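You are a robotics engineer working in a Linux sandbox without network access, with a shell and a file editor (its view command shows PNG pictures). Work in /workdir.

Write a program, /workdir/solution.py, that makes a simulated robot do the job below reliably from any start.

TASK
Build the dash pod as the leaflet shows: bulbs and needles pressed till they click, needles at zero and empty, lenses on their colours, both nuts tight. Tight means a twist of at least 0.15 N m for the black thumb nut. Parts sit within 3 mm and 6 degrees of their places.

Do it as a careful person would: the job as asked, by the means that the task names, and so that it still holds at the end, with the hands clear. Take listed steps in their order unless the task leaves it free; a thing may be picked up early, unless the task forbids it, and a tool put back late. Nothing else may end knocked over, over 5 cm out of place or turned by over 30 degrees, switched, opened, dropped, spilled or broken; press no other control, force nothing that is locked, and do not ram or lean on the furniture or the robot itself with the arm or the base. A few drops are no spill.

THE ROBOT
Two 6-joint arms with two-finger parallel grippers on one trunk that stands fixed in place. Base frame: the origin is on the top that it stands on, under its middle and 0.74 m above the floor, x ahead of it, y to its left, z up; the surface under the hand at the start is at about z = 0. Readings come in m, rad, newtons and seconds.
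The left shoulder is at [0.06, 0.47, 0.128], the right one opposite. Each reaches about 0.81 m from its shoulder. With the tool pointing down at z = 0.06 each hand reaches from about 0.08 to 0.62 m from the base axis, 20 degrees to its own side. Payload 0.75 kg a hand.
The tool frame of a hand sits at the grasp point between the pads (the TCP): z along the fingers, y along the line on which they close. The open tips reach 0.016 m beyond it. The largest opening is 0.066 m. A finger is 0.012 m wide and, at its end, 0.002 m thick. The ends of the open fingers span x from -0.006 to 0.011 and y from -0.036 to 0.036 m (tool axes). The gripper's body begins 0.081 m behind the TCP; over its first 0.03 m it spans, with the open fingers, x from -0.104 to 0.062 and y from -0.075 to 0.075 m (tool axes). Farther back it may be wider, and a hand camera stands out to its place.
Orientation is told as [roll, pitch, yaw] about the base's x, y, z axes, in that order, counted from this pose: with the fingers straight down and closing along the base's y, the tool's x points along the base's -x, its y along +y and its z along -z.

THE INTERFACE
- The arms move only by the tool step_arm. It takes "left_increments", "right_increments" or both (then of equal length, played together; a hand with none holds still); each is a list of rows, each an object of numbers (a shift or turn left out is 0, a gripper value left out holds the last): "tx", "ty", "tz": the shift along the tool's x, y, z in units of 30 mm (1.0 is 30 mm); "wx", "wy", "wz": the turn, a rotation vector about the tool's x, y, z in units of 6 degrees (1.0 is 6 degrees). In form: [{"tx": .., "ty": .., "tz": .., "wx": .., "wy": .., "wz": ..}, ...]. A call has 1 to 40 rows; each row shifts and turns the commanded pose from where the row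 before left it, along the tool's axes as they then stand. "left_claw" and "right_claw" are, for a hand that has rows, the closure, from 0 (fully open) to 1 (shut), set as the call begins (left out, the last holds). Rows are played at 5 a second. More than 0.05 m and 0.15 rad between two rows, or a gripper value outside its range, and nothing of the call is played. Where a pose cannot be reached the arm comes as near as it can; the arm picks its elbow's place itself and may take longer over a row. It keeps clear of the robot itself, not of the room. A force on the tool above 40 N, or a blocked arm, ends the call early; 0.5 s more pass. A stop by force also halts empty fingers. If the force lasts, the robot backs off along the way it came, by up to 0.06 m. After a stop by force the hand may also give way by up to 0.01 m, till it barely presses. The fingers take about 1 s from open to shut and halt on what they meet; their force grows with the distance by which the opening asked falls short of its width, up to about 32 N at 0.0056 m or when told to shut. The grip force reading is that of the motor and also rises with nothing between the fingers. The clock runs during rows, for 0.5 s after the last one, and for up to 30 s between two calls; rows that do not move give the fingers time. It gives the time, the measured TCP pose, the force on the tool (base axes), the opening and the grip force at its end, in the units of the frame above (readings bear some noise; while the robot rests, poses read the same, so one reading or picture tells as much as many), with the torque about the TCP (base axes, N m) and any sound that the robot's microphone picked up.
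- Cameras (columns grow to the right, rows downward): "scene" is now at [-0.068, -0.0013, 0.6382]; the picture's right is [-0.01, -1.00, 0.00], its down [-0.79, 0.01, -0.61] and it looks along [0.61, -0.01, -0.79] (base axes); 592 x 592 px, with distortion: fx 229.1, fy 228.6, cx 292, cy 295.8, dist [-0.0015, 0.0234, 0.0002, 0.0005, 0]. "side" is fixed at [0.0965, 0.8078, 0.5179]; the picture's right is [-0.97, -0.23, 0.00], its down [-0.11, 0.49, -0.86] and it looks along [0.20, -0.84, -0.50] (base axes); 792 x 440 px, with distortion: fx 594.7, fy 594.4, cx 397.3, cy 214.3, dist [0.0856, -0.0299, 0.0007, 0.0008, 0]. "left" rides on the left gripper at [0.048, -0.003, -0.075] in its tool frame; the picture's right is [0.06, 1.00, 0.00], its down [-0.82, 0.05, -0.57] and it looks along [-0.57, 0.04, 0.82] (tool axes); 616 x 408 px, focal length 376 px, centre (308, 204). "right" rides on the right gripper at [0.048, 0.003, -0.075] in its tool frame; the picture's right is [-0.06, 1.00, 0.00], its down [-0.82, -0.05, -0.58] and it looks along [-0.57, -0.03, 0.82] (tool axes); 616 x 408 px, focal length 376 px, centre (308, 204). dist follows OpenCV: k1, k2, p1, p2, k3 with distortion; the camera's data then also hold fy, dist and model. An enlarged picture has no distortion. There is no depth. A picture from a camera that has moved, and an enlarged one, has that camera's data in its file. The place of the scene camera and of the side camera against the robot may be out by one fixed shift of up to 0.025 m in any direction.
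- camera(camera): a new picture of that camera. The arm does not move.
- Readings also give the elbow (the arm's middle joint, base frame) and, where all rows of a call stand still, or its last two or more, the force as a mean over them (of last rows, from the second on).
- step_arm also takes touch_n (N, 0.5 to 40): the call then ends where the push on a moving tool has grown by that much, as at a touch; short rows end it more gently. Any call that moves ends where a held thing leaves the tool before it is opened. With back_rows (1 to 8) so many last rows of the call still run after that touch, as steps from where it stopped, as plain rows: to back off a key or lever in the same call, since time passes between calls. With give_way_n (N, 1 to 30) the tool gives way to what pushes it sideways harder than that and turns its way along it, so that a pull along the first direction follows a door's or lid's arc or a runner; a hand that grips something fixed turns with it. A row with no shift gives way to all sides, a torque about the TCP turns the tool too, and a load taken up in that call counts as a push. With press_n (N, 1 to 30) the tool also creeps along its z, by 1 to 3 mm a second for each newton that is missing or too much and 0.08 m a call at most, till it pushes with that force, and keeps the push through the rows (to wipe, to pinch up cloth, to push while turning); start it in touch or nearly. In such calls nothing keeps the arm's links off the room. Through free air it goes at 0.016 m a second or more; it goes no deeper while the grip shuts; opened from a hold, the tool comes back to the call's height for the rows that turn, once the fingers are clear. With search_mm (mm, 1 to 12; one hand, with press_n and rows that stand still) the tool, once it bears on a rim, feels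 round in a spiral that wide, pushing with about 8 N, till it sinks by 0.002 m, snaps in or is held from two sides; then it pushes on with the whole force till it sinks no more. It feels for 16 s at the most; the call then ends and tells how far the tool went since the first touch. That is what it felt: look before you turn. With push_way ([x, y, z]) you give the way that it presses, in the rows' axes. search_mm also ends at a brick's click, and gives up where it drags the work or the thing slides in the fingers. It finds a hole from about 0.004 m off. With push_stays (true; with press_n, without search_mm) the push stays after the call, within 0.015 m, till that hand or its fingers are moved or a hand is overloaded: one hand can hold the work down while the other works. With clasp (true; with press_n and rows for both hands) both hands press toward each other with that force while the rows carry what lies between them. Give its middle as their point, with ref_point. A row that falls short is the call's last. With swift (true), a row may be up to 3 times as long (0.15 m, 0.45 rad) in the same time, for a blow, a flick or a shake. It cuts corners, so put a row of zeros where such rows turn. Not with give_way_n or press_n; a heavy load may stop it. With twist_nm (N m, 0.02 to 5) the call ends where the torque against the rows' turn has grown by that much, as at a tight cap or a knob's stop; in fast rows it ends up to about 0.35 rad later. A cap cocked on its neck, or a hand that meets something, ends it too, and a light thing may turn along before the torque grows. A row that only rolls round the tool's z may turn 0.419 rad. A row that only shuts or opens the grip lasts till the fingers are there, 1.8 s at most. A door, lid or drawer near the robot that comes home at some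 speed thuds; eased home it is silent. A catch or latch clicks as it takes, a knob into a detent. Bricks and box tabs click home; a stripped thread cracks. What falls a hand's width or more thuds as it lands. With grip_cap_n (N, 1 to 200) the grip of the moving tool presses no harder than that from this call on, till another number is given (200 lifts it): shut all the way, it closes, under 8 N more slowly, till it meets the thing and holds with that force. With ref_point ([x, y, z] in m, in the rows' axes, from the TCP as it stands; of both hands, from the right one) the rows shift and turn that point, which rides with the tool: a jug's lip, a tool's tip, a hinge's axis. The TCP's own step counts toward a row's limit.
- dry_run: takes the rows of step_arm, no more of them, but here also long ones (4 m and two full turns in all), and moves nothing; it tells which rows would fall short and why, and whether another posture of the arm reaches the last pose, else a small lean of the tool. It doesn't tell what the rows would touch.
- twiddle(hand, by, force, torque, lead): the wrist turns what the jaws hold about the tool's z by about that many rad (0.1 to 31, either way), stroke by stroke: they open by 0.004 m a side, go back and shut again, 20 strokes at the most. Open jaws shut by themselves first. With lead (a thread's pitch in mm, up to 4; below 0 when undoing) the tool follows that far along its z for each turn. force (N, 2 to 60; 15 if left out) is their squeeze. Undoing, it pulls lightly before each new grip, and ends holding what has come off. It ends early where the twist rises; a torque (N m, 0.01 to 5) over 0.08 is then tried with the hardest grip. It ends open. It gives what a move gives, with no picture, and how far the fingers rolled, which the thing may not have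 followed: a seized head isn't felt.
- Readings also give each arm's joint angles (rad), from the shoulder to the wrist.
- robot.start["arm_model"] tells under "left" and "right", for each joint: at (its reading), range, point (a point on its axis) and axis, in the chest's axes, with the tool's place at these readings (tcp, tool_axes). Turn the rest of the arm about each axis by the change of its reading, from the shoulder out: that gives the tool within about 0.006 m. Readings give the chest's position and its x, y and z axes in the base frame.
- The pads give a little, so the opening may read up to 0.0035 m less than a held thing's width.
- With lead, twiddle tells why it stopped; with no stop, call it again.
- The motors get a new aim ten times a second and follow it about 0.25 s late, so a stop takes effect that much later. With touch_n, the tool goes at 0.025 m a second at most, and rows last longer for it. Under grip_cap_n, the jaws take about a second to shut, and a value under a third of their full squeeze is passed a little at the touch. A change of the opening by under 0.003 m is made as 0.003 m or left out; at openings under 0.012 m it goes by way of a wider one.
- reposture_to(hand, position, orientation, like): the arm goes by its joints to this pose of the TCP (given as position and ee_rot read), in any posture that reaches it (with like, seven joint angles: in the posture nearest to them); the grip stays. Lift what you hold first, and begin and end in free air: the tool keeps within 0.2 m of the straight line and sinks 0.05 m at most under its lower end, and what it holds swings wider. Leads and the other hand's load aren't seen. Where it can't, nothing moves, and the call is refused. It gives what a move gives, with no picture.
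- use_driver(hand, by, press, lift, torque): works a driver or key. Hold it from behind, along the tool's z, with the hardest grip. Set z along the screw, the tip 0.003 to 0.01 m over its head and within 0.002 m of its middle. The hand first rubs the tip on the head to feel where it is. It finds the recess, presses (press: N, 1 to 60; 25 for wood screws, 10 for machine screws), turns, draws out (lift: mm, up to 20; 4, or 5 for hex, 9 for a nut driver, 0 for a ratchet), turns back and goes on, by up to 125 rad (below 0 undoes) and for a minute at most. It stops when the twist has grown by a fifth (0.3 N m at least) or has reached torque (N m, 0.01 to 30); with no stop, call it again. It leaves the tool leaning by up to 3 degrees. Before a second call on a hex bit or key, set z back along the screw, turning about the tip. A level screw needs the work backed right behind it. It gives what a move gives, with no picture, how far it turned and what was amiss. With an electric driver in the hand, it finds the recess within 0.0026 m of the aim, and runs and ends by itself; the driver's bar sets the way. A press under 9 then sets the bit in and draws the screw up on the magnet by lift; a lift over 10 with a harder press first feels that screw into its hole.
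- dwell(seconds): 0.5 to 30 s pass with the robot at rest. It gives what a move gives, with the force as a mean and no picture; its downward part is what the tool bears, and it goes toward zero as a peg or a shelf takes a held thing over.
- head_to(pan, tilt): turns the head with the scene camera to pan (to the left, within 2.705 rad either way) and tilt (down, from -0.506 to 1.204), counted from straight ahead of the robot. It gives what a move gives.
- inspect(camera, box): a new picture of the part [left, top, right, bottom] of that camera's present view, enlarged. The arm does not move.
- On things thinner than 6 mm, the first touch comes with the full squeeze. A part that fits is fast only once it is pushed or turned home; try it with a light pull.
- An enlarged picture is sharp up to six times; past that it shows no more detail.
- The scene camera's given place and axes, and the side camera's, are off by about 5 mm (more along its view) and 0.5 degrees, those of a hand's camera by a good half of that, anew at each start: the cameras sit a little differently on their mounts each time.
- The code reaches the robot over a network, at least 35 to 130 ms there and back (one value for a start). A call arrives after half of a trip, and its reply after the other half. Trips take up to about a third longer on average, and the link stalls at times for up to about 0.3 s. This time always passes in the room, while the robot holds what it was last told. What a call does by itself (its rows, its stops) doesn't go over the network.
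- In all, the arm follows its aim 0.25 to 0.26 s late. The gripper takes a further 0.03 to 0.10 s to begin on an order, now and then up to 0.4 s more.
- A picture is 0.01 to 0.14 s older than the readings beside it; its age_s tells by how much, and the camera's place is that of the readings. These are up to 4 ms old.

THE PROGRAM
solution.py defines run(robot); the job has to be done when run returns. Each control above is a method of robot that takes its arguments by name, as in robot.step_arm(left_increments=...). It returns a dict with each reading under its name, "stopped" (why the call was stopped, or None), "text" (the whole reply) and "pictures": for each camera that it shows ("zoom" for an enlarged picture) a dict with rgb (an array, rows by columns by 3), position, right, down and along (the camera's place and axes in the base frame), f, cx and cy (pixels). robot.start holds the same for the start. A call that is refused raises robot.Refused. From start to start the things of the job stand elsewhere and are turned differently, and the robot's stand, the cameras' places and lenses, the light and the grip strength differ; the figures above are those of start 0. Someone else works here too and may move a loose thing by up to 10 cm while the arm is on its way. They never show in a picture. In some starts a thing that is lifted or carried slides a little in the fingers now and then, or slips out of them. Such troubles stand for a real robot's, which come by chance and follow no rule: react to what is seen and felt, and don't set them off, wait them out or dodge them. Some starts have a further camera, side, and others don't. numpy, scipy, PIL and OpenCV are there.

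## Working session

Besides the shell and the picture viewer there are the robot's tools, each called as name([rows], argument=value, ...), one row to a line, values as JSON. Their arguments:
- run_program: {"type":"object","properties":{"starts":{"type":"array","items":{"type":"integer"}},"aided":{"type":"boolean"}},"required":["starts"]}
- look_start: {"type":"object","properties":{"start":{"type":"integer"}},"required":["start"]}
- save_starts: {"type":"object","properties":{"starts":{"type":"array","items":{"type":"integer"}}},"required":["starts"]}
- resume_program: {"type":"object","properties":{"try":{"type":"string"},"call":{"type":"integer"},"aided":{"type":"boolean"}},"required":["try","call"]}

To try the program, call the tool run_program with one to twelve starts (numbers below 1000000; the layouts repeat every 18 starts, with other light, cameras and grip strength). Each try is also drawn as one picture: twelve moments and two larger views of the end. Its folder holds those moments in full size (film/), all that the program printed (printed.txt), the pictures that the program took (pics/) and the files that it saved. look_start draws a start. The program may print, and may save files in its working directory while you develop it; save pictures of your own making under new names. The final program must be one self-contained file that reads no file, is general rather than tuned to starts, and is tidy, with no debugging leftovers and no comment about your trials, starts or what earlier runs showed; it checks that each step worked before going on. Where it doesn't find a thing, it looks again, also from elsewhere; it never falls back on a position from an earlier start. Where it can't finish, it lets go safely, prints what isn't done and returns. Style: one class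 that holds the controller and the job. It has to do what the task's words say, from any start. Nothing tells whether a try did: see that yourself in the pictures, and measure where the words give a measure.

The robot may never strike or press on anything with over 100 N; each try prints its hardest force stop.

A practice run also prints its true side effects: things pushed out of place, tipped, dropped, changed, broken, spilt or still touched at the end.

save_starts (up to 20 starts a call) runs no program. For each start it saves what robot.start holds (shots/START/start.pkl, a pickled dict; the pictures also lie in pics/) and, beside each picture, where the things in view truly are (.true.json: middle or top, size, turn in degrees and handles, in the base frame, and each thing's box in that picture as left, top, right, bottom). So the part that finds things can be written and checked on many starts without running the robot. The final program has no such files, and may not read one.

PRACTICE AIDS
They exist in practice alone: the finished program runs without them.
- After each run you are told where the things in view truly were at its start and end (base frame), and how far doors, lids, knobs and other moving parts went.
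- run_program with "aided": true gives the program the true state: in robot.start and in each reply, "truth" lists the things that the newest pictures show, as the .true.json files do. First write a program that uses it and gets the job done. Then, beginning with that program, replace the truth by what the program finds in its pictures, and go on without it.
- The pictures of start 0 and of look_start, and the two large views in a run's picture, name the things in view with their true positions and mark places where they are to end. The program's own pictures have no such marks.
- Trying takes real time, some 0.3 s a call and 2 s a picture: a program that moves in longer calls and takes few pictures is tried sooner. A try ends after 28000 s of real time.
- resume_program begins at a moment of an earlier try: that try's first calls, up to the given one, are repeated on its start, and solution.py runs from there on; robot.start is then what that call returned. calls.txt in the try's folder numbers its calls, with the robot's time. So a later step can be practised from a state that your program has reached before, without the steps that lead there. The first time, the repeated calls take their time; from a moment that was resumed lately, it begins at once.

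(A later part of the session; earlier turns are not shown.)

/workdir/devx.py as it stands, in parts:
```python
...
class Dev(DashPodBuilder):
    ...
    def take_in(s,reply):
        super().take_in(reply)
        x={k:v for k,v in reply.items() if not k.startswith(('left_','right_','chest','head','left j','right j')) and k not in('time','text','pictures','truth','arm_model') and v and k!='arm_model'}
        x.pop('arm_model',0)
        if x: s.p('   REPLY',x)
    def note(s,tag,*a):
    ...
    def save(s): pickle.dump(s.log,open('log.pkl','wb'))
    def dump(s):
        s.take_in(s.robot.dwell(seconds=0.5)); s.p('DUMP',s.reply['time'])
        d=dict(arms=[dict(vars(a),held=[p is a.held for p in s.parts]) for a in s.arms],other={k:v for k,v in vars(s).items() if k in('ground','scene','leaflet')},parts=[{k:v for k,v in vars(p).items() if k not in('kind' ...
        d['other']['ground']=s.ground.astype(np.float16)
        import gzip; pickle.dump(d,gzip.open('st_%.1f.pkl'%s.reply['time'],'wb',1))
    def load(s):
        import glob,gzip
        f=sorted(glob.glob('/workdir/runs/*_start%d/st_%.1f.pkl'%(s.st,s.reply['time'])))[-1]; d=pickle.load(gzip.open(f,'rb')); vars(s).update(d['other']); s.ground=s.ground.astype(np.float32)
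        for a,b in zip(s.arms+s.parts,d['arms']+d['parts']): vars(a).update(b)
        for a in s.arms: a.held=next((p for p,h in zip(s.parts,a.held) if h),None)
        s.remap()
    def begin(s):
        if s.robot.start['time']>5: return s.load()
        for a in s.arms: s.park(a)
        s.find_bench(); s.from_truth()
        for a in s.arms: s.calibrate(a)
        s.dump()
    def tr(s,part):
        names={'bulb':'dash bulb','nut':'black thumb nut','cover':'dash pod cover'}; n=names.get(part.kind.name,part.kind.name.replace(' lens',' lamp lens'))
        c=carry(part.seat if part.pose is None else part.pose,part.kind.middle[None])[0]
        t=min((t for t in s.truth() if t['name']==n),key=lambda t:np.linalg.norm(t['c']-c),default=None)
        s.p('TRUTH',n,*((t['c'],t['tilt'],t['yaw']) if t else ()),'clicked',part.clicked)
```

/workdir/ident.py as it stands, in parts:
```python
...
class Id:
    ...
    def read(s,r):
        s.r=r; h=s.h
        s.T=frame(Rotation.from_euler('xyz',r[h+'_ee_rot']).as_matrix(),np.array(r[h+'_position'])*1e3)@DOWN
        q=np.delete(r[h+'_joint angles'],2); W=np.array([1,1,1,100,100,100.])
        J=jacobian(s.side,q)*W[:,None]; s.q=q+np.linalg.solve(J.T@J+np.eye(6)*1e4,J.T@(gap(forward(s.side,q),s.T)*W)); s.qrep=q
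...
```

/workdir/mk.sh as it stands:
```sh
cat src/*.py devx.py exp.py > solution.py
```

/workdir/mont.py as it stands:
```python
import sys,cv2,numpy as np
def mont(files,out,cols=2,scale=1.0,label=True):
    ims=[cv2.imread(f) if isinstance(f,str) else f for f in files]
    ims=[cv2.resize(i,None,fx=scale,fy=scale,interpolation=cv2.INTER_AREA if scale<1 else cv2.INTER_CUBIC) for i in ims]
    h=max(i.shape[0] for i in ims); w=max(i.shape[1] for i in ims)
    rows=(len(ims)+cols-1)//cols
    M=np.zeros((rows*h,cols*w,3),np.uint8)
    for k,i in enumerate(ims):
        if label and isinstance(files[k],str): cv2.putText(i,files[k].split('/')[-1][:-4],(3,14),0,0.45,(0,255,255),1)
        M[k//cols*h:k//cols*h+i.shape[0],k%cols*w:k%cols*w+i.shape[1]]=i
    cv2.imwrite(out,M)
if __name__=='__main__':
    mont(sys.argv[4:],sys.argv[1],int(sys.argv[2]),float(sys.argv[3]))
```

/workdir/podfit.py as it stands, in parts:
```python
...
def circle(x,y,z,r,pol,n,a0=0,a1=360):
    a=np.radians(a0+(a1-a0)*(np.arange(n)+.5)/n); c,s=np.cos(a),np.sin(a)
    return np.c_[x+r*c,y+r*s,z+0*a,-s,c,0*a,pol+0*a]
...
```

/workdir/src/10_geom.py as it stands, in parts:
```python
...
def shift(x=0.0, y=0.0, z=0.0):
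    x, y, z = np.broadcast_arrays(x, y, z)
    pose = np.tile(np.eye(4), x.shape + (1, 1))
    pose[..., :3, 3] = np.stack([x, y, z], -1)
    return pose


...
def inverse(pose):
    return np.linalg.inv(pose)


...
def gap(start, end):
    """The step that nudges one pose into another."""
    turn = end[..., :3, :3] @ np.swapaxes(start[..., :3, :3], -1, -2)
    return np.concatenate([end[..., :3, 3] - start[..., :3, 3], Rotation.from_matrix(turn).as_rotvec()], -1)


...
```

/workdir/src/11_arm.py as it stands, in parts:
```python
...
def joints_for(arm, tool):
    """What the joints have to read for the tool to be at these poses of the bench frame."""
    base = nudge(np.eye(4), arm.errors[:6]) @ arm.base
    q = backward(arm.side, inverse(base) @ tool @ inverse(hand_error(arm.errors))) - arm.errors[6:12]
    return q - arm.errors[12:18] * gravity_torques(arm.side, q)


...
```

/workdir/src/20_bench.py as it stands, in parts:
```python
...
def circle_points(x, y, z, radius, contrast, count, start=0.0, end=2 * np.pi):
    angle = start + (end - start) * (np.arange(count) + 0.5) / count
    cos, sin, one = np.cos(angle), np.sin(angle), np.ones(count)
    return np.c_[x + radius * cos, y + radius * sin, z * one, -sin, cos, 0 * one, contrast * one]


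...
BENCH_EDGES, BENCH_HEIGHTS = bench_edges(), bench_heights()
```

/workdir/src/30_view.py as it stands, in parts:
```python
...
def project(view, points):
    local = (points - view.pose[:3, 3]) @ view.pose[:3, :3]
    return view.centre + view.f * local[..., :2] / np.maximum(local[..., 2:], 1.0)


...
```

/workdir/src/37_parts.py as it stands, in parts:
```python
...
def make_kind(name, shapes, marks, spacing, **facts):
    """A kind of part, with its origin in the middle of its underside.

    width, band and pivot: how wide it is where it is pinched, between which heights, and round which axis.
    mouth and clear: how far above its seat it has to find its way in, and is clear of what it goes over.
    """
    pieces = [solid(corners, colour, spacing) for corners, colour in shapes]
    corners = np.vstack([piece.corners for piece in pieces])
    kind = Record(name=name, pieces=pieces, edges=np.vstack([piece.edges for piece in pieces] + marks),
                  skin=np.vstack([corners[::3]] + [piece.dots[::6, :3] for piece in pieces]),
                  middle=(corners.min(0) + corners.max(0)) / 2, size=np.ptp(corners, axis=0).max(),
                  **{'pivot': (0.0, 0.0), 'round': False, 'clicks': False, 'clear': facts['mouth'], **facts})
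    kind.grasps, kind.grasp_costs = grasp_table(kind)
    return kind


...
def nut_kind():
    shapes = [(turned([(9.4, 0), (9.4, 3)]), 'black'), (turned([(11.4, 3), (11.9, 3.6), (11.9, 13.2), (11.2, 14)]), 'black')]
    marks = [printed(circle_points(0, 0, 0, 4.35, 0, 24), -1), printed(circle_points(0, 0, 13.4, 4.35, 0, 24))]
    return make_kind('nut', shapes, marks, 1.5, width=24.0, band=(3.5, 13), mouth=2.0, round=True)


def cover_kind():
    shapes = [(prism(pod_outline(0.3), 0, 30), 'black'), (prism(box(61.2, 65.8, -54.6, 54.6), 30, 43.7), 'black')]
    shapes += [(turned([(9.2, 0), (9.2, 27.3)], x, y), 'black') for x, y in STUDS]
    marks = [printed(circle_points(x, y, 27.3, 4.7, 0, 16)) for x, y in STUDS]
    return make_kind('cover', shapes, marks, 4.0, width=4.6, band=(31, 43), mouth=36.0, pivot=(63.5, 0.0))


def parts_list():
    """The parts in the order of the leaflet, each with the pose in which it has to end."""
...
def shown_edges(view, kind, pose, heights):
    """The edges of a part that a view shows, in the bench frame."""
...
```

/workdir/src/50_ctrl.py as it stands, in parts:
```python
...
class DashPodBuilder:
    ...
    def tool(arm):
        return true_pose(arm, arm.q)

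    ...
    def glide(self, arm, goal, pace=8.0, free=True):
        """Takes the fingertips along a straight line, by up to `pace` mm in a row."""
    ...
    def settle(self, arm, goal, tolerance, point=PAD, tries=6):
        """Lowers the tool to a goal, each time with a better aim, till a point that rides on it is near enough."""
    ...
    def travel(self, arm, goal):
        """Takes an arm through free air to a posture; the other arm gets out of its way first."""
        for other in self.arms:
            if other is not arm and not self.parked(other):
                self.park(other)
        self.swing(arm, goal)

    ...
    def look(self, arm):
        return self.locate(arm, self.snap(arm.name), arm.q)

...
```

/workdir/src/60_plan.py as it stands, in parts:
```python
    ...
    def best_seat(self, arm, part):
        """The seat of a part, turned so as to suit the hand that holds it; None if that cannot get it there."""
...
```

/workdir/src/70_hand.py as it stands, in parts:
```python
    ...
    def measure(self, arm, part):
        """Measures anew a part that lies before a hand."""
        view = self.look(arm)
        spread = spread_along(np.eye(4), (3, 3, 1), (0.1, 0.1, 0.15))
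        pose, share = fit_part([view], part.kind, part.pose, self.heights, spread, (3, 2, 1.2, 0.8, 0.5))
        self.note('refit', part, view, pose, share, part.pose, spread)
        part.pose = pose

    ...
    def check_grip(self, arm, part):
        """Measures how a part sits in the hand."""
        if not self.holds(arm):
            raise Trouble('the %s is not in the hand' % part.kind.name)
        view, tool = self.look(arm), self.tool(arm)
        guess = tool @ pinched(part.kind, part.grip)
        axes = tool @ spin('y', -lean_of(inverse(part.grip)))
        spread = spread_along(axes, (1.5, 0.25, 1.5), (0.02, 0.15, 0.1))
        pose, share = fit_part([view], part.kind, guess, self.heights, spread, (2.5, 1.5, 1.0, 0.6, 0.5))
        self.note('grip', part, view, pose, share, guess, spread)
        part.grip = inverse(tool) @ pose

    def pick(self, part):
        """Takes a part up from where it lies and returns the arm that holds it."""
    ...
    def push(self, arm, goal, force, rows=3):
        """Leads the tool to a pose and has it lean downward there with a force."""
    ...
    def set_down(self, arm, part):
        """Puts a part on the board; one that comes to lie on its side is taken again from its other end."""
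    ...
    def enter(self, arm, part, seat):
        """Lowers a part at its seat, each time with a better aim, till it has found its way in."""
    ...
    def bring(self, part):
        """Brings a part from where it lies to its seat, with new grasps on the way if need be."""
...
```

```bash
cd /workdir && grep -v "look \|refit\|grip #\|settle\|DUMP" runs/020_start7/log.txt | cut -c1-150; grep dwell runs/020_start7/calls.txt | tail -3
```

```text
108 grasp bulb left lean 20 cost 3.8
128 closed [-0.03  0.7  -0.42  0.13 -0.15  0.23] w 10.2 F [ 1.   -1.21  4.07]
143 peck [ 0.02 -0.4  -1.43 -0.39  0.17  0.23] [ 0.28 -0.04  0.14] [-4.3 11.6  1.4]
146 pushed 3 [-0.02  0.33  1.01  0.08  0.13  0.19] w 10.2 F [-1.1  2.   7.9]
147 pushed 7 [ 0.2  -0.07  0.85  0.02  0.    0.18] w 10.2 F [ 0.4 -2.7 14.2]
149    REPLY {'heard': 'snap'}
149 pushed 11 [ 0.81  0.34 -0.56  0.03  0.02  0.1 ] w 10.2 F [ 0.5  0.4 16.5]
153 TRUTH dash bulb [-27. -51.  39.] 0 -179.0 clicked True
154 grasp bulb left lean 10 cost 3.3
174 closed [-0.71 -0.09 -0.13 -0.1   0.03  0.17] w 10.2 F [-1.11  1.26  3.41]
191 peck [-0.54 -0.52 -6.42 -0.2  -0.25  0.02] [ 0.48 -1.23  3.39] [ 1.2 -2.3  3.7]
195 peck [-0.66  1.26 -6.57 -0.09  0.12 -0.18] [ 0.15 -1.54  2.59] [ 2.5 -1.7  8.5]
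199 peck [-0.   -0.02 -4.13 -0.21 -0.06 -0.21] [-0.25 -0.78  2.59] [-1.2  1.8  2.1]
202 pushed 3 [-0.09  0.18  1.46 -0.02 -0.09 -0.13] w 10.2 F [-3.5  5.4  6.3]
203 pushed 7 [ 0.1   0.12  1.35  0.07 -0.08 -0.19] w 10.2 F [-6.5  7.3 12.4]
204 pushed 11 [ 0.24  0.1   1.25  0.07 -0.15 -0.19] w 10.2 F [-0.2 -0.5 17.2]
238 press 6 [ 0.76 -0.4   1.22  0.02 -0.13  0.14] [ 1.6  0.8 13.6]
239 press 11 [ 1.18 -0.61  0.92 -0.1  -0.17  0.14] [-5.7 -7.4 16. ]
241    REPLY {'heard': 'snap'}
241 press 16 [ 0.6  -0.78  0.15 -0.19 -0.2  -0.21] [ 1.4  0.5 22.7]
244 TRUTH dash bulb [  6. -17.  39.] 0 45.0 clicked True
245 grasp bulb left lean 0 cost 3.1
263 closed [ 0.77  0.14 -0.58  0.39 -0.08  0.08] w 10.2 F [ 0.88 -0.54  5.19]
278 peck [ 0.07  0.12 -2.35 -0.12 -0.15  0.03] [ 0.23 -0.17  0.84] [ 2.8 -4.8  4.9]
280 pushed 3 [ 0.02 -0.08  2.16  0.14 -0.04 -0.11] w 10.2 F [-5.  10.9  6.9]
282 pushed 7 [ 0.07 -0.05  2.1   0.15 -0.15 -0.13] w 10.2 F [-5.2  7.8 12.5]
283 pushed 11 [ 0.04 -0.06  1.99  0.25 -0.05 -0.15] w 10.2 F [-6.2  9.3 16.4]
310 press 6 [ 0.24 -0.71  1.44 -0.03 -0.19 -0.07] [-3.3 -5.4  9.7]
311 press 11 [ 0.26 -1.7   1.12 -0.34 -0.02 -0.04] [-2.7 -6.5 15.1]
312    REPLY {'heard': 'snap'}
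312 press 16 [-0.11 -0.87  0.04 -0.32 -0.13  0.06] [-2.8 -3.8 19.5]
316 TRUTH dash bulb [-27. -17.  39.] 0 -90.0 clicked True
317 grasp bulb left lean 0 cost 2.8
340 closed [-1.38  0.42 -0.25  0.04  0.17  0.14] w 10.2 F [ 0.32 -0.36  3.23]
354 peck [ 0.11  1.05 -4.93  0.    0.08  0.12] [0. 0. 0.] [ 1.4 -1.1  6. ]
356 pushed 3 [-0.09 -0.76  4.48 -0.02 -0.29  0.  ] w 10.2 F [-0.5  0.8 11.6]
358    REPLY {'heard': 'snap'}
358 pushed 7 [-0.47 -0.15 -1.43  0.22 -0.04 -0.02] w 10.2 F [ 1.5 -3.1 12.9]
363 TRUTH dash bulb [-27.  17.  39.] 0 106.0 clicked True
364 grasp bulb left lean -142 cost 44.5
381 closed [ 1.2  -0.19  0.19  0.22 -0.36 -0.1 ] w 10.2 F [-0.33 -1.03  2.78]
383 station [-122.16   76.59   17.85] [0.66 0.75 0.  ] True
393 tumble lean -52 cost 6.1
407 closed [ 0.91 -0.41 -0.54  0.15 -0.01 -0.07] w 10.2 F [-0.41  0.65  4.67]
423 peck [ 0.73  0.08 -2.67 -0.08 -0.26  0.02] [-0.77 -1.    0.74] [ 0.7 -2.1  3.2]
426 pushed 3 [-0.15 -0.11  1.28 -0.1  -0.11 -0.26] w 10.2 F [-1.3  7.3  9.2]
427 pushed 7 [-0.15 -0.24  1.12 -0.05 -0.14 -0.32] w 10.2 F [-2.   2.6 15. ]
428 pushed 11 [-0.08 -0.29  1.02  0.2  -0.11 -0.53] w 10.2 F [-2.5  3.  18.7]
451 press 6 [-0.56 -0.95  0.7  -0.1   0.02 -0.11] [ 2.3 -4.5 14.1]
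453 press 11 [-0.69 -0.6   0.71  0.21 -0.38 -0.46] [-3.1  1.9 15.9]
454    REPLY {'heard': 'snap'}
454 press 16 [-1.01 -0.38 -0.15  0.19 -0.11 -0.27] [-2.7  4.1 20.7]
457 TRUTH dash bulb [-27.  51.  39.] 0 -133.0 clicked True
458 grasp orange lens left lean 10 cost 2.9
472 closed [ 0.49 -0.05  0.63  0.12  0.04 -0.35] w 19.5 F [ 1.17 -1.22  3.7 ]
488 peck [-0.37 -0.35 -3.9  -0.21  0.03  0.31] [0. 0. 0.] [ 1.2 -3.3  3. ]
491 pushed 3 [-0.29  0.42  0.53 -0.09 -0.12  0.01] w 19.5 F [-0.6  2.3  6. ]
495 TRUTH orange lamp lens [-27. -51.  41.] 0 -104.0 clicked False
497 grasp red lens left lean -10 cost 2.7
511 closed [ 0.69  0.6  -0.55 -0.52  0.2  -0.24] w 19.8 F [-2.34  0.86  3.09]
528 peck [-0.22  0.59 -3.71 -0.3  -0.08  0.01] [ 0.09 -0.73 -0.58] [ 1.1 -2.6  4. ]
531 pushed 3 [ 0.06  0.44 -0.46 -0.01 -0.1  -0.17] w 19.8 F [-3.8  6.4  7.2]
536 TRUTH red lamp lens [-27. -17.  41.] 0 62.0 clicked False
537 grasp blue lens left lean 0 cost 2.6
554 closed [-2.22 -1.23 -0.68 -0.05  0.41 -0.02] w 19.5 F [ 1.34 -1.55  4.13]
572 peck [ 0.11  0.07 -1.92 -0.3  -0.3  -0.02] [-0.15  0.59 -0.48] [ 1.3 -3.2  4. ]
575 pushed 3 [ 0.26  0.5  -0.3   0.16 -0.06 -0.04] w 19.5 F [ 4.8 -8.1 10.2]
580 TRUTH blue lamp lens [-26.  17.  41.] 0 2.0 clicked False
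581 grasp green lens left lean 0 cost 2.5
595 closed [-0.31  1.4  -0.5   0.01  0.27 -0.3 ] w 19.5 F [ 1.87 -0.9   3.24]
613 peck [ 0.59 -0.2  -4.78  0.02 -0.06  0.15] [-0.25 -0.61 -0.84] [ 1.5 -1.2  3.6]
616 pushed 3 [-0.12  0.7  -0.17  0.13 -0.2  -0.18] w 19.5 F [-0.5  1.9  3.7]
620 TRUTH green lamp lens [-27.  51.  41.] 0 60.0 clicked False
622 grasp fuel gauge left lean 20 cost 3.5
636 closed [-0.32  1.01 -0.39 -0.52  0.19 -0.19] w 38.7 F [-1.76 -0.04  3.87]
648 peck [ 0.6  -0.24 -2.4  -0.2   0.1   0.07] [0. 0. 0.] [0.2 0.4 2.6]
651 pushed 3 [-0.53 -0.34 -0.14 -0.1   0.07 -0.39] w 38.7 F [ 5.1 -7.3 10.5]
656 TRUTH fuel gauge [ 32. -53.  41.] 0 -90.0 clicked False
657 grasp speedometer left lean 0 cost 2.7
675 closed [-0.75  0.16 -0.28  0.04  0.09 -0.21] w 58.5 F [-0.13  0.14  6.07]
686 peck [-0.9  -0.2  -6.99 -0.06  0.19  0.09] [0. 0. 0.] [ 3.7 -5.   8.1]
690 peck [ 0.75 -0.34 -0.29  0.01 -0.04  0.05] [-0.54 -0.12  0.  ] [ 4.8 -6.4  4.8]
693 pushed 3 [ 0.17  0.06  0.02  0.09 -0.   -0.1 ] w 58.5 F [ 0.9 -1.2  7.7]
698 TRUTH speedometer [26. 29. 41.] 0 -90.0 clicked False
699 grasp short needle right lean 0 cost 3.7
719 closed [-0.33  0.4  -0.38  0.04  0.18  0.11] w 11.7 F [1.55 1.58 8.13]
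735 peck [-1.68 -0.11 -5.68  0.01  0.48  0.01] [ 0.62 -0.93  0.57] [ 5.4  6.  11.9]
739 peck [ 0.    0.51 -5.05 -0.08  0.25  0.04] [-0.38 -1.    0.57] [ 4.8  5.7 12.2]
743 peck [-0.66  1.4  -4.83  0.06  0.06 -0.01] [-0.38 -0.69  0.57] [1.2 1.4 8. ]
747 peck [ 0.26  0.54 -4.69 -0.05  0.11  0.06] [-0.77  0.15  0.57] [1.5 1.7 6.1]
751 peck [ 1.9  -1.27 -4.65  0.02  0.08  0.05] [-0.62  0.47  0.57] [ 0.  -0.8  5.5]
755 peck [-0.04 -1.01 -2.81 -0.17  0.11 -0.1 ] [ 0.38 -0.29  0.57] [1.1 1.8 1.8]
757    REPLY {'heard': 'snap'}
757 pushed 3 [ 0.02  0.29 -1.43 -0.12 -0.08  0.08] w 11.7 F [ 6.5  8.3 10.8]
762 TRUTH short needle [ 32. -46.  55.] 0 -91.0 clicked True
763 grasp long needle right lean 10 cost 4.4
781 closed [ 0.41  0.38  0.56  0.04 -0.38  0.19] w 11.7 F [-0.18  0.69  5.88]
803 peck [-0.39 -0.32 -4.47  0.21 -0.06  0.28] [0.01 1.11 3.  ] [1.2 2.3 5.1]
807 peck [-0.11  0.58 -2.49  0.42  0.15  0.17] [-0.22  0.92  3.  ] [1.  0.7 2. ]
809 pushed 3 [-0.38 -0.76  0.48 -0.22 -0.07 -0.12] w 11.7 F [1.  1.6 7.2]
811    REPLY {'heard': 'snap'}
811 pushed 7 [-0.48 -0.61 -0.45 -0.43  0.1  -0.1 ] w 11.7 F [-6.1 -7.7  8.3]
816 TRUTH long needle [20. 32. 55.] 0 -89.0 clicked True
817 grasp cover right lean -20 cost 4.0
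836 closed [ 0.65 -0.01  0.27  0.38  0.43 -0.15] w 5.4 F [-2.02 -0.69  3.4 ]
850 peck [ -0.43   0.03 -29.95   0.05   0.05   0.19] [-1.17  1.   -0.28] [-0.8 -0.1  3.4]
855 pushed 3 [ 0.36 -0.36  3.01 -0.1   0.01  0.04] w 5.4 F [-1.4 -2.3 11.6]
860 TRUTH dash pod cover [12.  0. 60.] 0 -90.0 clicked False
470 763.4 s dwell
503 816.9 s dwell
531 861.5 s dwell
```

View /workdir/runs/020_start7/film.png

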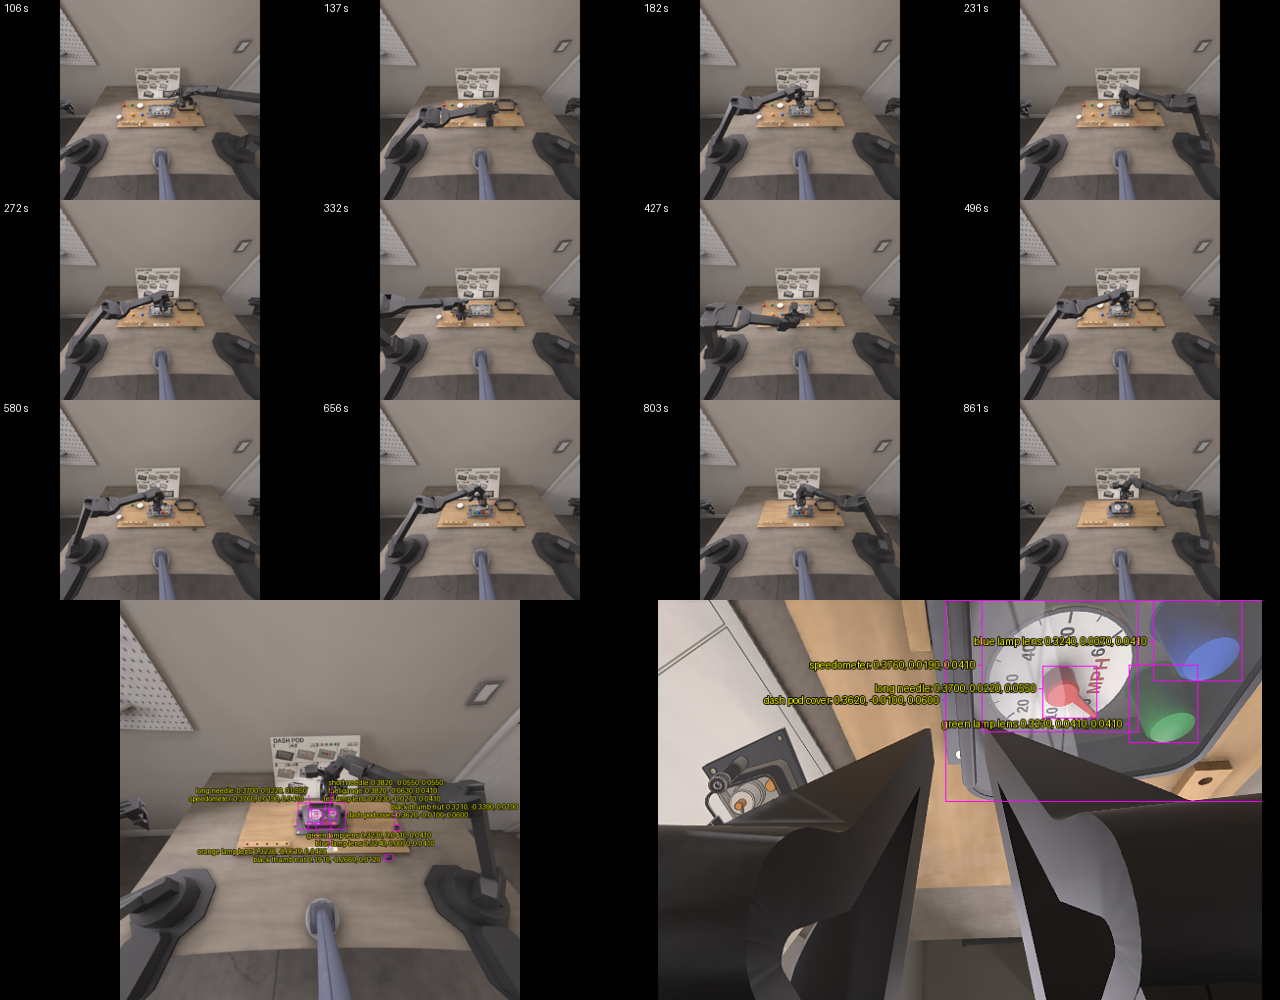

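```bash
cd /workdir
cat > exp.py <<'E'
def run(robot):
    d=Dev(robot); d.begin()
    try:
      for p in d.parts[14:]:
        for _ in range(4):
            arm=next((arm for arm in d.arms if arm.held is p), None) or d.pick(p)
            seat=d.best_seat(arm,p)
            if seat is not None: break
            d.set_down(arm,p)
        d.dump()
        d.enter(arm,p,seat)
        for f in (0,3,6):
            d.push(arm, seat @ inverse(p.grip), f); d.note('pushed',arm,p,seat,f)
        d.push(arm, d.tool(arm), 2)
        d.check_grip(arm,p); d.note('pushed',arm,p,seat,2); d.tr(p)
        d.dump()
        for i in range(6):
            r=robot.twiddle(hand=arm.name,by=12,force=25,torque=0.2,lead=1.25); d.take_in(r)
            d.p('TW',r['text'][:0],gap(seat,d.tool(arm)@p.grip)*DG,arm.q,arm.width,arm.force,arm.torque); d.tr(p); d.look(arm)
        print(r['text'])
        break
    finally: d.save()
E
sh mk.sh
```

```text
(no output)
```

resume_program(try="020_start7", call=531, aided=true)

```text
start 7: the program crashed; ended at 861 s after 2 calls; force stops 0; side effects: none; picture: runs/021_start7/film.png
truly, at the start (base frame, m): green lamp lens middle [0.424, 0.26, 0.027], turned -6.0 degrees; blue lamp lens middle [0.315, 0.15, 0.027], turned -90.0 degrees; red lamp lens middle [0.417, 0.334, 0.027], turned -154.0 degrees; orange lamp lens middle [0.314, 0.231, 0.027], turned 79.0 degrees; speedometer middle [0.41, 0.183, 0.027], turned -90.0 degrees; fuel gauge middle [0.292, 0.337, 0.027], turned -98.0 degrees; dash pod cover middle [0.411, -0.248, 0.034], turned -90.0 degrees; dash bulb middle [0.25, 0.295, 0.025], turned -90.0 degrees; dash bulb middle [0.25, 0.255, 0.025], turned -90.0 degrees; dash bulb middle [0.25, 0.215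, 0.025], turned -90.0 degrees; dash bulb middle [0.227, 0.161, 0.018], turned 8.0 degrees; dash bulb middle [0.25, 0.135, 0.025], turned -90.0 degrees; long needle middle [0.251, -0.147, 0.017], turned -171.0 degrees; short needle middle [0.288, -0.247, 0.017], turned 139.0 degrees; black thumb nut middle [0.191, -0.266, 0.012], turned 88.0 degrees; black thumb nut middle [0.321, -0.339, 0.019], turned -111.0 degrees
truly, at the end (base frame, m): green lamp lens middle [0.323, 0.042, 0.041], turned 60.0 degrees; blue lamp lens middle [0.323, 0.007, 0.041], turned 3.0 degrees; red lamp lens middle [0.323, -0.026, 0.041], turned 62.0 degrees; orange lamp lens middle [0.323, -0.061, 0.041], turned -105.0 degrees; speedometer middle [0.414, 0.159, 0.027], turned -88.0 degrees; fuel gauge middle [0.383, -0.063, 0.041], turned -90.0 degrees; dash pod cover middle [0.361, -0.009, 0.066], turned -90.0 degrees; dash bulb middle [0.323, -0.061, 0.039], turned -179.0 degrees; dash bulb middle [0.356, -0.027, 0.039], turned 45.0 degrees; dash bulb middle [0.323, -0.027, 0.039], turned -90.0 degrees; dash bulb middle [0.323, 0.041, 0.039], turned -136.0 degrees; dash bulb middle [0.323, 0.007, 0.039], turned 106.0 degrees; long needle middle [0.37, 0.015, 0.031], turned -86.0 degrees; short needle middle [0.377, -0.071, 0.061], turned -28.0 degrees; black thumb nut middle [0.191, -0.266, 0.012], turned 88.0 degrees; black thumb nut middle [0.321, -0.339, 0.019], turned -111.0 degrees
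Traceback (most recent call last):
  File "solution.py", line 1354, in run
    d=Dev(robot); d.begin()
                  ~~~~~~~^^
  File "solution.py", line 1343, in begin
    if s.robot.start['time']>5: return s.load()
                                       ~~~~~~^^
  File "solution.py", line 1338, in load
    f=sorted(glob.glob('/workdir/runs/*_start%d/st_%.1f.pkl'%(s.st,s.reply['time'])))[-1]; d=pickle.load(gzip.open(f,'rb')); vars(s).update(d['other']); s.ground=s.ground.astype(np.float32)
      ~~~~~~~~~~~~~~~~~~~~~~~~~~~~~~~~~~~~~~~~~~~~~~~~~~~~~~~~~~~~~~~~~~~~~~~~~~~~~~~^^^^
IndexError: list index out of range
```

```bash
cd /workdir && grep -v "look \|settle" runs/021_start7/log.txt | cut -c1-330; grep dwell runs/021_start7/calls.txt | tail -3
```

```text
470 763.1 s dwell
503 816.7 s dwell
531 861.1 s dwell
```

```bash
cd /workdir
python3 - <<'E'
s=open('/workdir/devx.py').read()
s=s.replace("f=sorted(glob.glob('/workdir/runs/*_start%d/st_%.1f.pkl'%(s.st,s.reply['time'])))[-1]","f=min(sorted(glob.glob('/workdir/runs/*_start%d/st_*.pkl'%s.st))[::-1],key=lambda f:abs(float(f.split('st_')[-1][:-4])-s.reply['time'])); s.p('LOAD',f)")
open('/workdir/devx.py','w').write(s)
s=open('/workdir/exp.py').read()
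s=s.replace("    try:\n      for p in d.parts[14:]:","    try:\n      p=d.parts[13]; d.bring(p); d.tr(p); p.pose=p.seat\n      for p in d.parts[14:]:")
open('/workdir/exp.py','w').write(s)
E
sh mk.sh; cat exp.py
```

```text
def run(robot):
    d=Dev(robot); d.begin()
    try:
      p=d.parts[13]; d.bring(p); d.tr(p); p.pose=p.seat
      for p in d.parts[14:]:
        for _ in range(4):
            arm=next((arm for arm in d.arms if arm.held is p), None) or d.pick(p)
            seat=d.best_seat(arm,p)
            if seat is not None: break
            d.set_down(arm,p)
        d.dump()
        d.enter(arm,p,seat)
        for f in (0,3,6):
            d.push(arm, seat @ inverse(p.grip), f); d.note('pushed',arm,p,seat,f)
        d.push(arm, d.tool(arm), 2)
        d.check_grip(arm,p); d.note('pushed',arm,p,seat,2); d.tr(p)
        d.dump()
        for i in range(6):
            r=robot.twiddle(hand=arm.name,by=12,force=25,torque=0.2,lead=1.25); d.take_in(r)
            d.p('TW',r['text'][:0],gap(seat,d.tool(arm)@p.grip)*DG,arm.q,arm.width,arm.force,arm.torque); d.tr(p); d.look(arm)
        print(r['text'])
        break
    finally: d.save()
```

resume_program(try="017_start7", call=57, aided=true)

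```text
start 7: the program crashed; ended at 270 s after 100 calls; force stops 0; side effects: dp nut1 is still touched; picture: runs/022_start7/film.png
truly, at the start (base frame, m): green lamp lens middle [0.424, 0.26, 0.027], turned -6.0 degrees; blue lamp lens middle [0.315, 0.15, 0.027], turned -90.0 degrees; red lamp lens middle [0.417, 0.334, 0.027], turned -154.0 degrees; orange lamp lens middle [0.314, 0.231, 0.027], turned 79.0 degrees; speedometer middle [0.41, 0.183, 0.027], turned -90.0 degrees; fuel gauge middle [0.292, 0.337, 0.027], turned -98.0 degrees; dash pod cover middle [0.411, -0.248, 0.034], turned -90.0 degrees; dash bulb middle [0.25, 0.295, 0.025], turned -90.0 degrees; dash bulb middle [0.25, 0.255, 0.025], turned -90.0 degrees; dash bulb middle [0.25, 0.215, 0.025], turned -90.0 degrees; dash bulb middle [0.227, 0.161, 0.018], turned 8.0 degrees; dash bulb middle [0.25, 0.135, 0.025], turned -90.0 degrees; long needle middle [0.251, -0.147, 0.017], turned -171.0 degrees; short needle middle [0.288, -0.247, 0.017], turned 139.0 degrees; black thumb nut middle [0.191, -0.266, 0.012], turned 88.0 degrees; black thumb nut middle [0.321, -0.339, 0.019], turned -111.0 degrees
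truly, at the end (base frame, m): green lamp lens middle [0.424, 0.26, 0.027], turned -6.0 degrees; blue lamp lens middle [0.315, 0.15, 0.027], turned -90.0 degrees; red lamp lens middle [0.417, 0.334, 0.027], turned -154.0 degrees; orange lamp lens middle [0.314, 0.231, 0.027], turned 79.0 degrees; speedometer middle [0.41, 0.183, 0.027], turned -90.0 degrees; fuel gauge middle [0.292, 0.337, 0.027], turned -97.0 degrees; dash pod cover middle [0.36, -0.009, 0.06], turned -90.0 degrees; dash bulb middle [0.25, 0.295, 0.025], turned -90.0 degrees; dash bulb middle [0.25, 0.255, 0.025], turned -90.0 degrees; dash bulb middle [0.25, 0.215, 0.025], turned -90.0 degrees; dash bulb middle [0.224, 0.164, 0.018], turned 138.0 degrees; dash bulb middle [0.25, 0.135, 0.025], turned -90.0 degrees; long needle middle [0.251, -0.147, 0.017], turned -171.0 degrees; short needle middle [0.288, -0.247, 0.017], turned 139.0 degrees; black thumb nut middle [0.191, -0.266, 0.012], turned 88.0 degrees; black thumb nut middle [0.378, 0.087, 0.086], turned -165.0 degrees
Traceback (most recent call last):
  File "solution.py", line 1364, in run
    d.enter(arm,p,seat)
    ~~~~~~~^^^^^^^^^^^^
  File "solution.py", line 1223, in enter
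    raise Trouble('the %s does not go into its seat' % kind.name)
<run_path>.Trouble: the nut does not go into its seat
```

```bash
cd /workdir && R=$(ls -d runs/* | tail -1); echo $R; grep -v "look \|settle" $R/log.txt | cut -c1-330; grep dwell $R/calls.txt | tail -3
```

```text
runs/022_start7
108 LOAD /workdir/runs/017_start7/st_107.6.pkl
108 grasp cover right lean -20 cost 4.0
118 refit #1 cover share 0.78 moved [ 0.36 -1.51  0.02 -2.24 -1.69  0.06] at [  50.96 -240.38   11.87]
121 refit #2 cover share 0.76 moved [ 0.1  -0.42 -0.08 -0.62 -1.05 -0.09] at [  51.47 -241.02   11.61]
124 closed [ 0.38  0.82  0.38  0.42 -0.02 -0.02] w 5.4 F [1.32 0.12 4.12]
126 grip #3 cover share 0.70 moved [ 0.07 -0.    0.43 -0.31  0.11 -0.21] at [  51.61 -242.16   39.8 ]
130 grip #4 cover share 0.64 moved [ 0.07 -0.03  0.31  0.91  0.09 -0.05] at [ 3.33 -1.21 94.61]
131 grip #5 cover share 0.74 moved [-0.01 -0.07  0.14 -2.84 -0.14 -0.38] at [ 2.95 -1.19 83.89]
137 peck [ -0.03   0.24 -32.16   0.2    0.18   0.03] [-0.45  0.23  1.5 ] [1.3 0.8 2.6]
142 pushed 3 [ 0.17  0.04  5.49  0.24 -0.13 -0.19] w 5.4 F [ 1.1  0.5 15.8]
147 refit #6 cover share 0.66 moved [ 1.27  0.22 -0.06  1.73 -2.48  0.33] at [ 2.25  0.58 42.9 ]
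147 TRUTH dash pod cover [11.  1. 60.] 0 -90.0 clicked False
147 grasp nut right lean 10 cost 21.3
152 refit #7 nut share 0.49 moved [-0.12 -0.21 -0.01 -1.34  1.14  0.1 ] at [ -29.26 -329.38   11.99]
156 refit #8 nut share 0.51 moved [-0.05 -0.    0.18 -0.62  0.39  0.18] at [ -29.35 -329.46   12.17]
159 closed [-1.07  2.24  0.04  0.51 -0.13  0.18] w 22.2 F [-2.51  0.96  8.97]
161 grip #9 nut share 0.59 moved [-0.48 -0.21  0.82  2.68 -6.03  0.48] at [ -30.55 -327.37   43.11]
161 station [-113.11   50.33   13.36] [ 0. -0.  1.] False
179 grasp nut left lean 0 cost 2.6
198 refit #10 nut share 0.63 moved [ 0.97  0.19 -0.39  0.77  1.17  0.37] at [-108.92   49.7    13.49]
202 refit #11 nut share 0.66 moved [ 0.16 -0.18 -0.49 -0.25 -0.55  2.64] at [-108.7    49.49   13.  ]
209 closed [ 0.47 -0.21 -0.85  0.31 -0.06 -0.28] w 22.2 F [ 1.09 -2.72  4.3 ]
211 grip #12 nut share 0.76 moved [-0.18 -0.02 -0.48 -0.2  -1.77  0.02] at [-108.52   50.81   42.77]
212 DUMP 212.4
218 grip #13 nut share 0.47 moved [-0.03  0.1   0.03 -0.82 -0.46  0.  ] at [27.07 95.35 97.2 ]
220 grip #14 nut share 0.56 moved [-0.01  0.02  0.04 -0.14 -0.04 -0.  ] at [27.83 96.53 83.94]
226 peck [-0.07 -0.18 -0.85 -0.    0.25  0.05] [-0.77  0.03 -0.06] [ 3.4 -3.6 13.4]
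227 grip #15 nut share 0.58 moved [ 0.01 -0.08 -0.32 -0.   -0.04 -0.  ] at [25.05 96.   79.25]
230 peck [ 0.98 -0.21 -0.37  0.1   0.15  0.09] [-0.81 -0.08 -0.06] [ 2.4 -3.3 13.7]
231 grip #16 nut share 0.60 moved [ 0.04 -0.01 -0.09  0.38  0.25  0.01] at [25.21 95.94 77.68]
233 peck [-0.24  0.41 -0.31 -0.12 -0.02  0.03] [-0.22 -0.2  -0.06] [ 3.1 -3.9 13.1]
235 grip #17 nut share 0.60 moved [-0.23  0.41  0.18  0.35  0.21  0.  ] at [25.43 96.29 80.86]
237 peck [ 0.08  0.7  -0.89  0.26 -0.09  0.16] [-0.36  0.04 -0.06] [ 2.1 -2.2 13.8]
239 grip #18 nut share 0.62 moved [-0.23  0.4  -0.12  0.24  0.12 -0.  ] at [26.09 95.72 78.28]
241 peck [ 0.96 -0.31 -0.39 -0.1  -0.42  0.23] [-0.31  0.46 -0.06] [ 1.6 -1.2 12.8]
242 grip #19 nut share 0.59 moved [ 0.19 -0.36  0.11  0.1   0.06 -0.  ] at [28.57 96.26 79.86]
245 peck [-0.38  0.04 -0.54 -0.02 -0.26  0.12] [ 0.26  0.28 -0.06] [ 3.2 -1.8 10.7]
246 grip #20 nut share 0.56 moved [ 0.03 -0.05  0.01 -0.    0.    0.  ] at [26.14 96.81 78.71]
249 peck [ 1.24 -0.74 -0.66 -0.08 -0.32  0.08] [ 0.04  0.3  -0.06] [ 0.  -1.1 13.8]
250 grip #21 nut share 0.53 moved [ 0.29 -0.5  -0.    0.61  0.35  0.01] at [27.94 95.21 80.77]
253 peck [-0.2   0.89 -0.66  0.14 -0.31  0.11] [ 0.78 -0.14 -0.06] [ 2.4 -2.2 13.1]
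254 grip #22 nut share 0.60 moved [-0.33  0.55 -0.48  0.19  0.13  0.  ] at [26.04 96.19 78.33]
257 peck [-0.16  0.08 -0.55  0.02 -0.38  0.01] [ 0.66  0.39 -0.06] [ 1.7 -1.7 11.1]
258 grip #23 nut share 0.54 moved [ 0.1  -0.14  0.21 -0.41 -0.26  0.  ] at [27.08 96.33 79.75]
260 peck [-0.85  0.75 -0.62  0.2  -0.11  0.07] [ 0.56  0.44 -0.06] [ 2.  -2.4 12.7]
262 grip #24 nut share 0.58 moved [-0.37  0.6  -0.27  1.49  0.78 -0.04] at [25.87 95.99 78.69]
264 peck [ 0.14 -0.35 -0.62  0.15 -0.21  0.02] [ 0.05  0.88 -0.06] [ 2.4 -2.4 13.2]
266 grip #25 nut share 0.54 moved [ 0.12 -0.2  -0.24  0.3   0.24  0.02] at [26.64 96.18 78.62]
268 peck [ 0.86 -0.36 -0.54 -0.12 -0.39  0.13] [ 0.13  0.68 -0.06] [ 1.  -0.9 13.7]
270 grip #26 nut share 0.59 moved [ 0.03 -0.14 -0.08  0.57  0.3   0.06] at [27.78 96.93 79.56]
57 107.6 s dwell
115 212.4 s dwell
```

```bash
cd /workdir && python3 - <<'E'
import glob,pickle,gzip
exec(''.join(open(f).read() for f in sorted(glob.glob('src/*.py')))+open('devx.py').read())
from mont import mont
L=[l for l in pickle.load(open('runs/022_start7/log.pkl','rb')) if l['kind']=='fit']
K={p.kind.name:p.kind for p in parts_list()}
ims=[]
for l in L:
    if l['n'] in (1,3,5,6,9,14):
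        v=Record(**l['view']); v.image=v.image.astype(np.float32)
        im=(255*(v.image[:,:,::-1]/255)**.7).astype(np.uint8).copy()
        e=shown_edges(v,K[l['name']],l['new'],BENCH_HEIGHTS)
        for a in project(v,e[:,:3]): cv2.circle(im,tuple((a*16).astype(int).tolist()),12,(0,255,0),-1,cv2.LINE_AA,4)
        ims.append(im)
mont(ims,'tmp/a.png',2,1.15)
E
```

```text
(no output)
```

View /workdir/tmp/a.png

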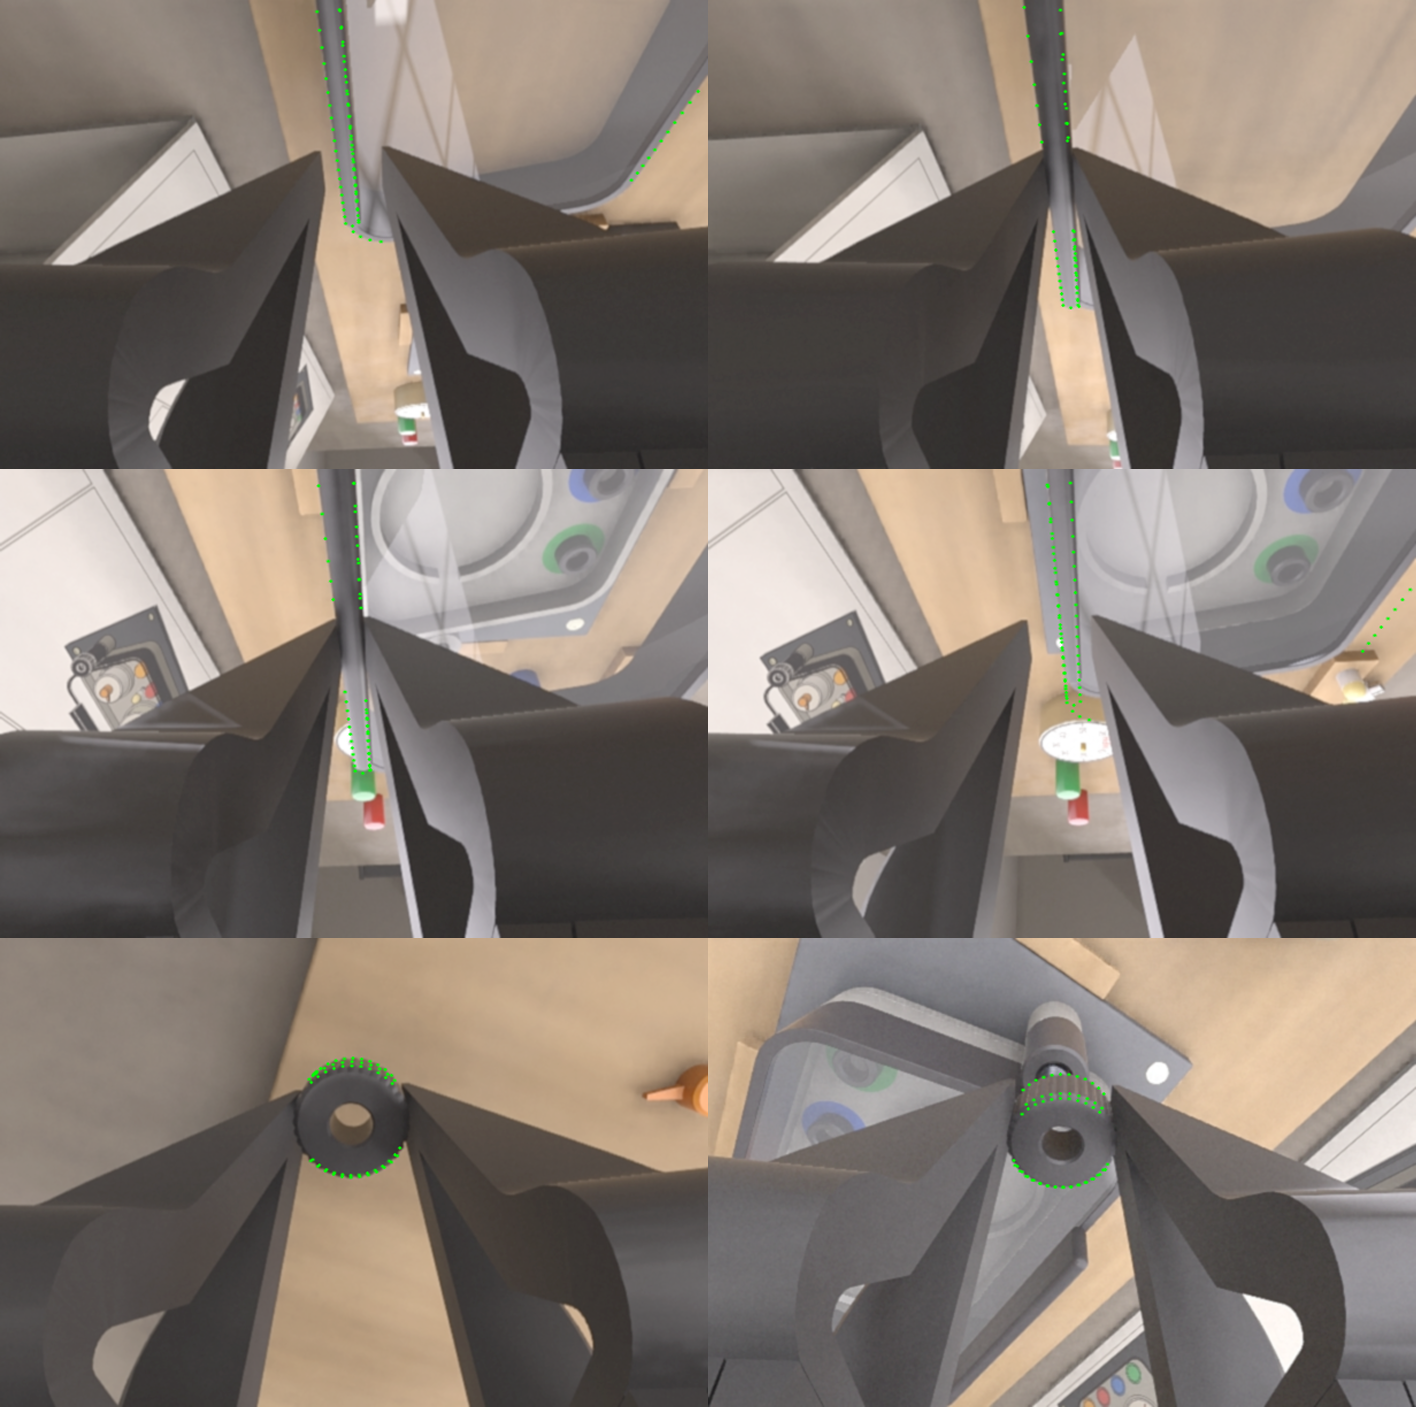

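```bash
cd /workdir && cat > ed.py <<'E'
def sub(f,a,b,c=1):
    import glob
    f=glob.glob('/workdir/src/%s*'%f)[0] if f[0].isdigit() else f
    s=open(f).read(); assert a in s,(f,a); open(f,'w').write(s.replace(a,b,c))
def between(f,a,b,new):
    import glob
    f=glob.glob('/workdir/src/%s*'%f)[0] if f[0].isdigit() else f
    s=open(f).read(); i=s.index(a); j=s.index(b,i) if b else len(s); open(f,'w').write(s[:i]+new+s[j:])
E
python3 - <<'E'
from ed import *
sub('37',"circle_points(0, 0, 13.4, 4.35, 0, 24)","circle_points(0, 0, 13.9, 4.35, 0, 24)")
sub('37',"'clear': facts['mouth'],","'clear': facts['mouth'], 'sway': 0.1,")
sub('37',"pivot=(63.5, 0.0))","pivot=(63.5, 0.0), sway=0.003)")
sub('70',"(3, 3, 1), (0.1, 0.1, 0.15))","(3, 3, 1), (part.kind.sway, part.kind.sway, 0.15))")
sub('70',"(0.02, 0.15, 0.1))","(0.02, 1.5 * part.kind.sway, 0.1))")
E
cat > exp.py <<'E'
def run(robot):
    d=Dev(robot); d.begin()
    try:
      p=d.parts[13]; d.bring(p); d.tr(p); p.pose=p.seat
      for p in d.parts[14:]:
        for _ in range(4):
            arm=next((arm for arm in d.arms if arm.held is p), None) or d.pick(p)
            seat=d.best_seat(arm,p)
            if seat is not None: break
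            d.set_down(arm,p)
        G=lambda: seat@inverse(p.grip)
        d.travel(arm, joints_for(arm, shift(z=24) @ G())); d.check_grip(arm,p)
        d.glide(arm, shift(z=9) @ G(), 5); d.check_grip(arm,p)
        bias=d.settle(arm, shift(z=0)@G(), (0.6,0.6,3), p.grip, 8)
        d.push(arm, G(), 3); d.note('pushed',arm,p,seat,3); d.tr(p)
        d.dump()
        for i in range(6):
            r=robot.twiddle(hand=arm.name,by=12,force=25,torque=0.2,lead=1.25); d.take_in(r)
            d.p('TW',gap(seat,d.tool(arm)@p.grip)*DG,arm.q,arm.width,arm.force,arm.torque); d.tr(p); d.look(arm)
            if i in(0,5): print(r['text'][:900])
        break
    finally: d.save()
E
sh mk.sh
```

```text
(no output)
```

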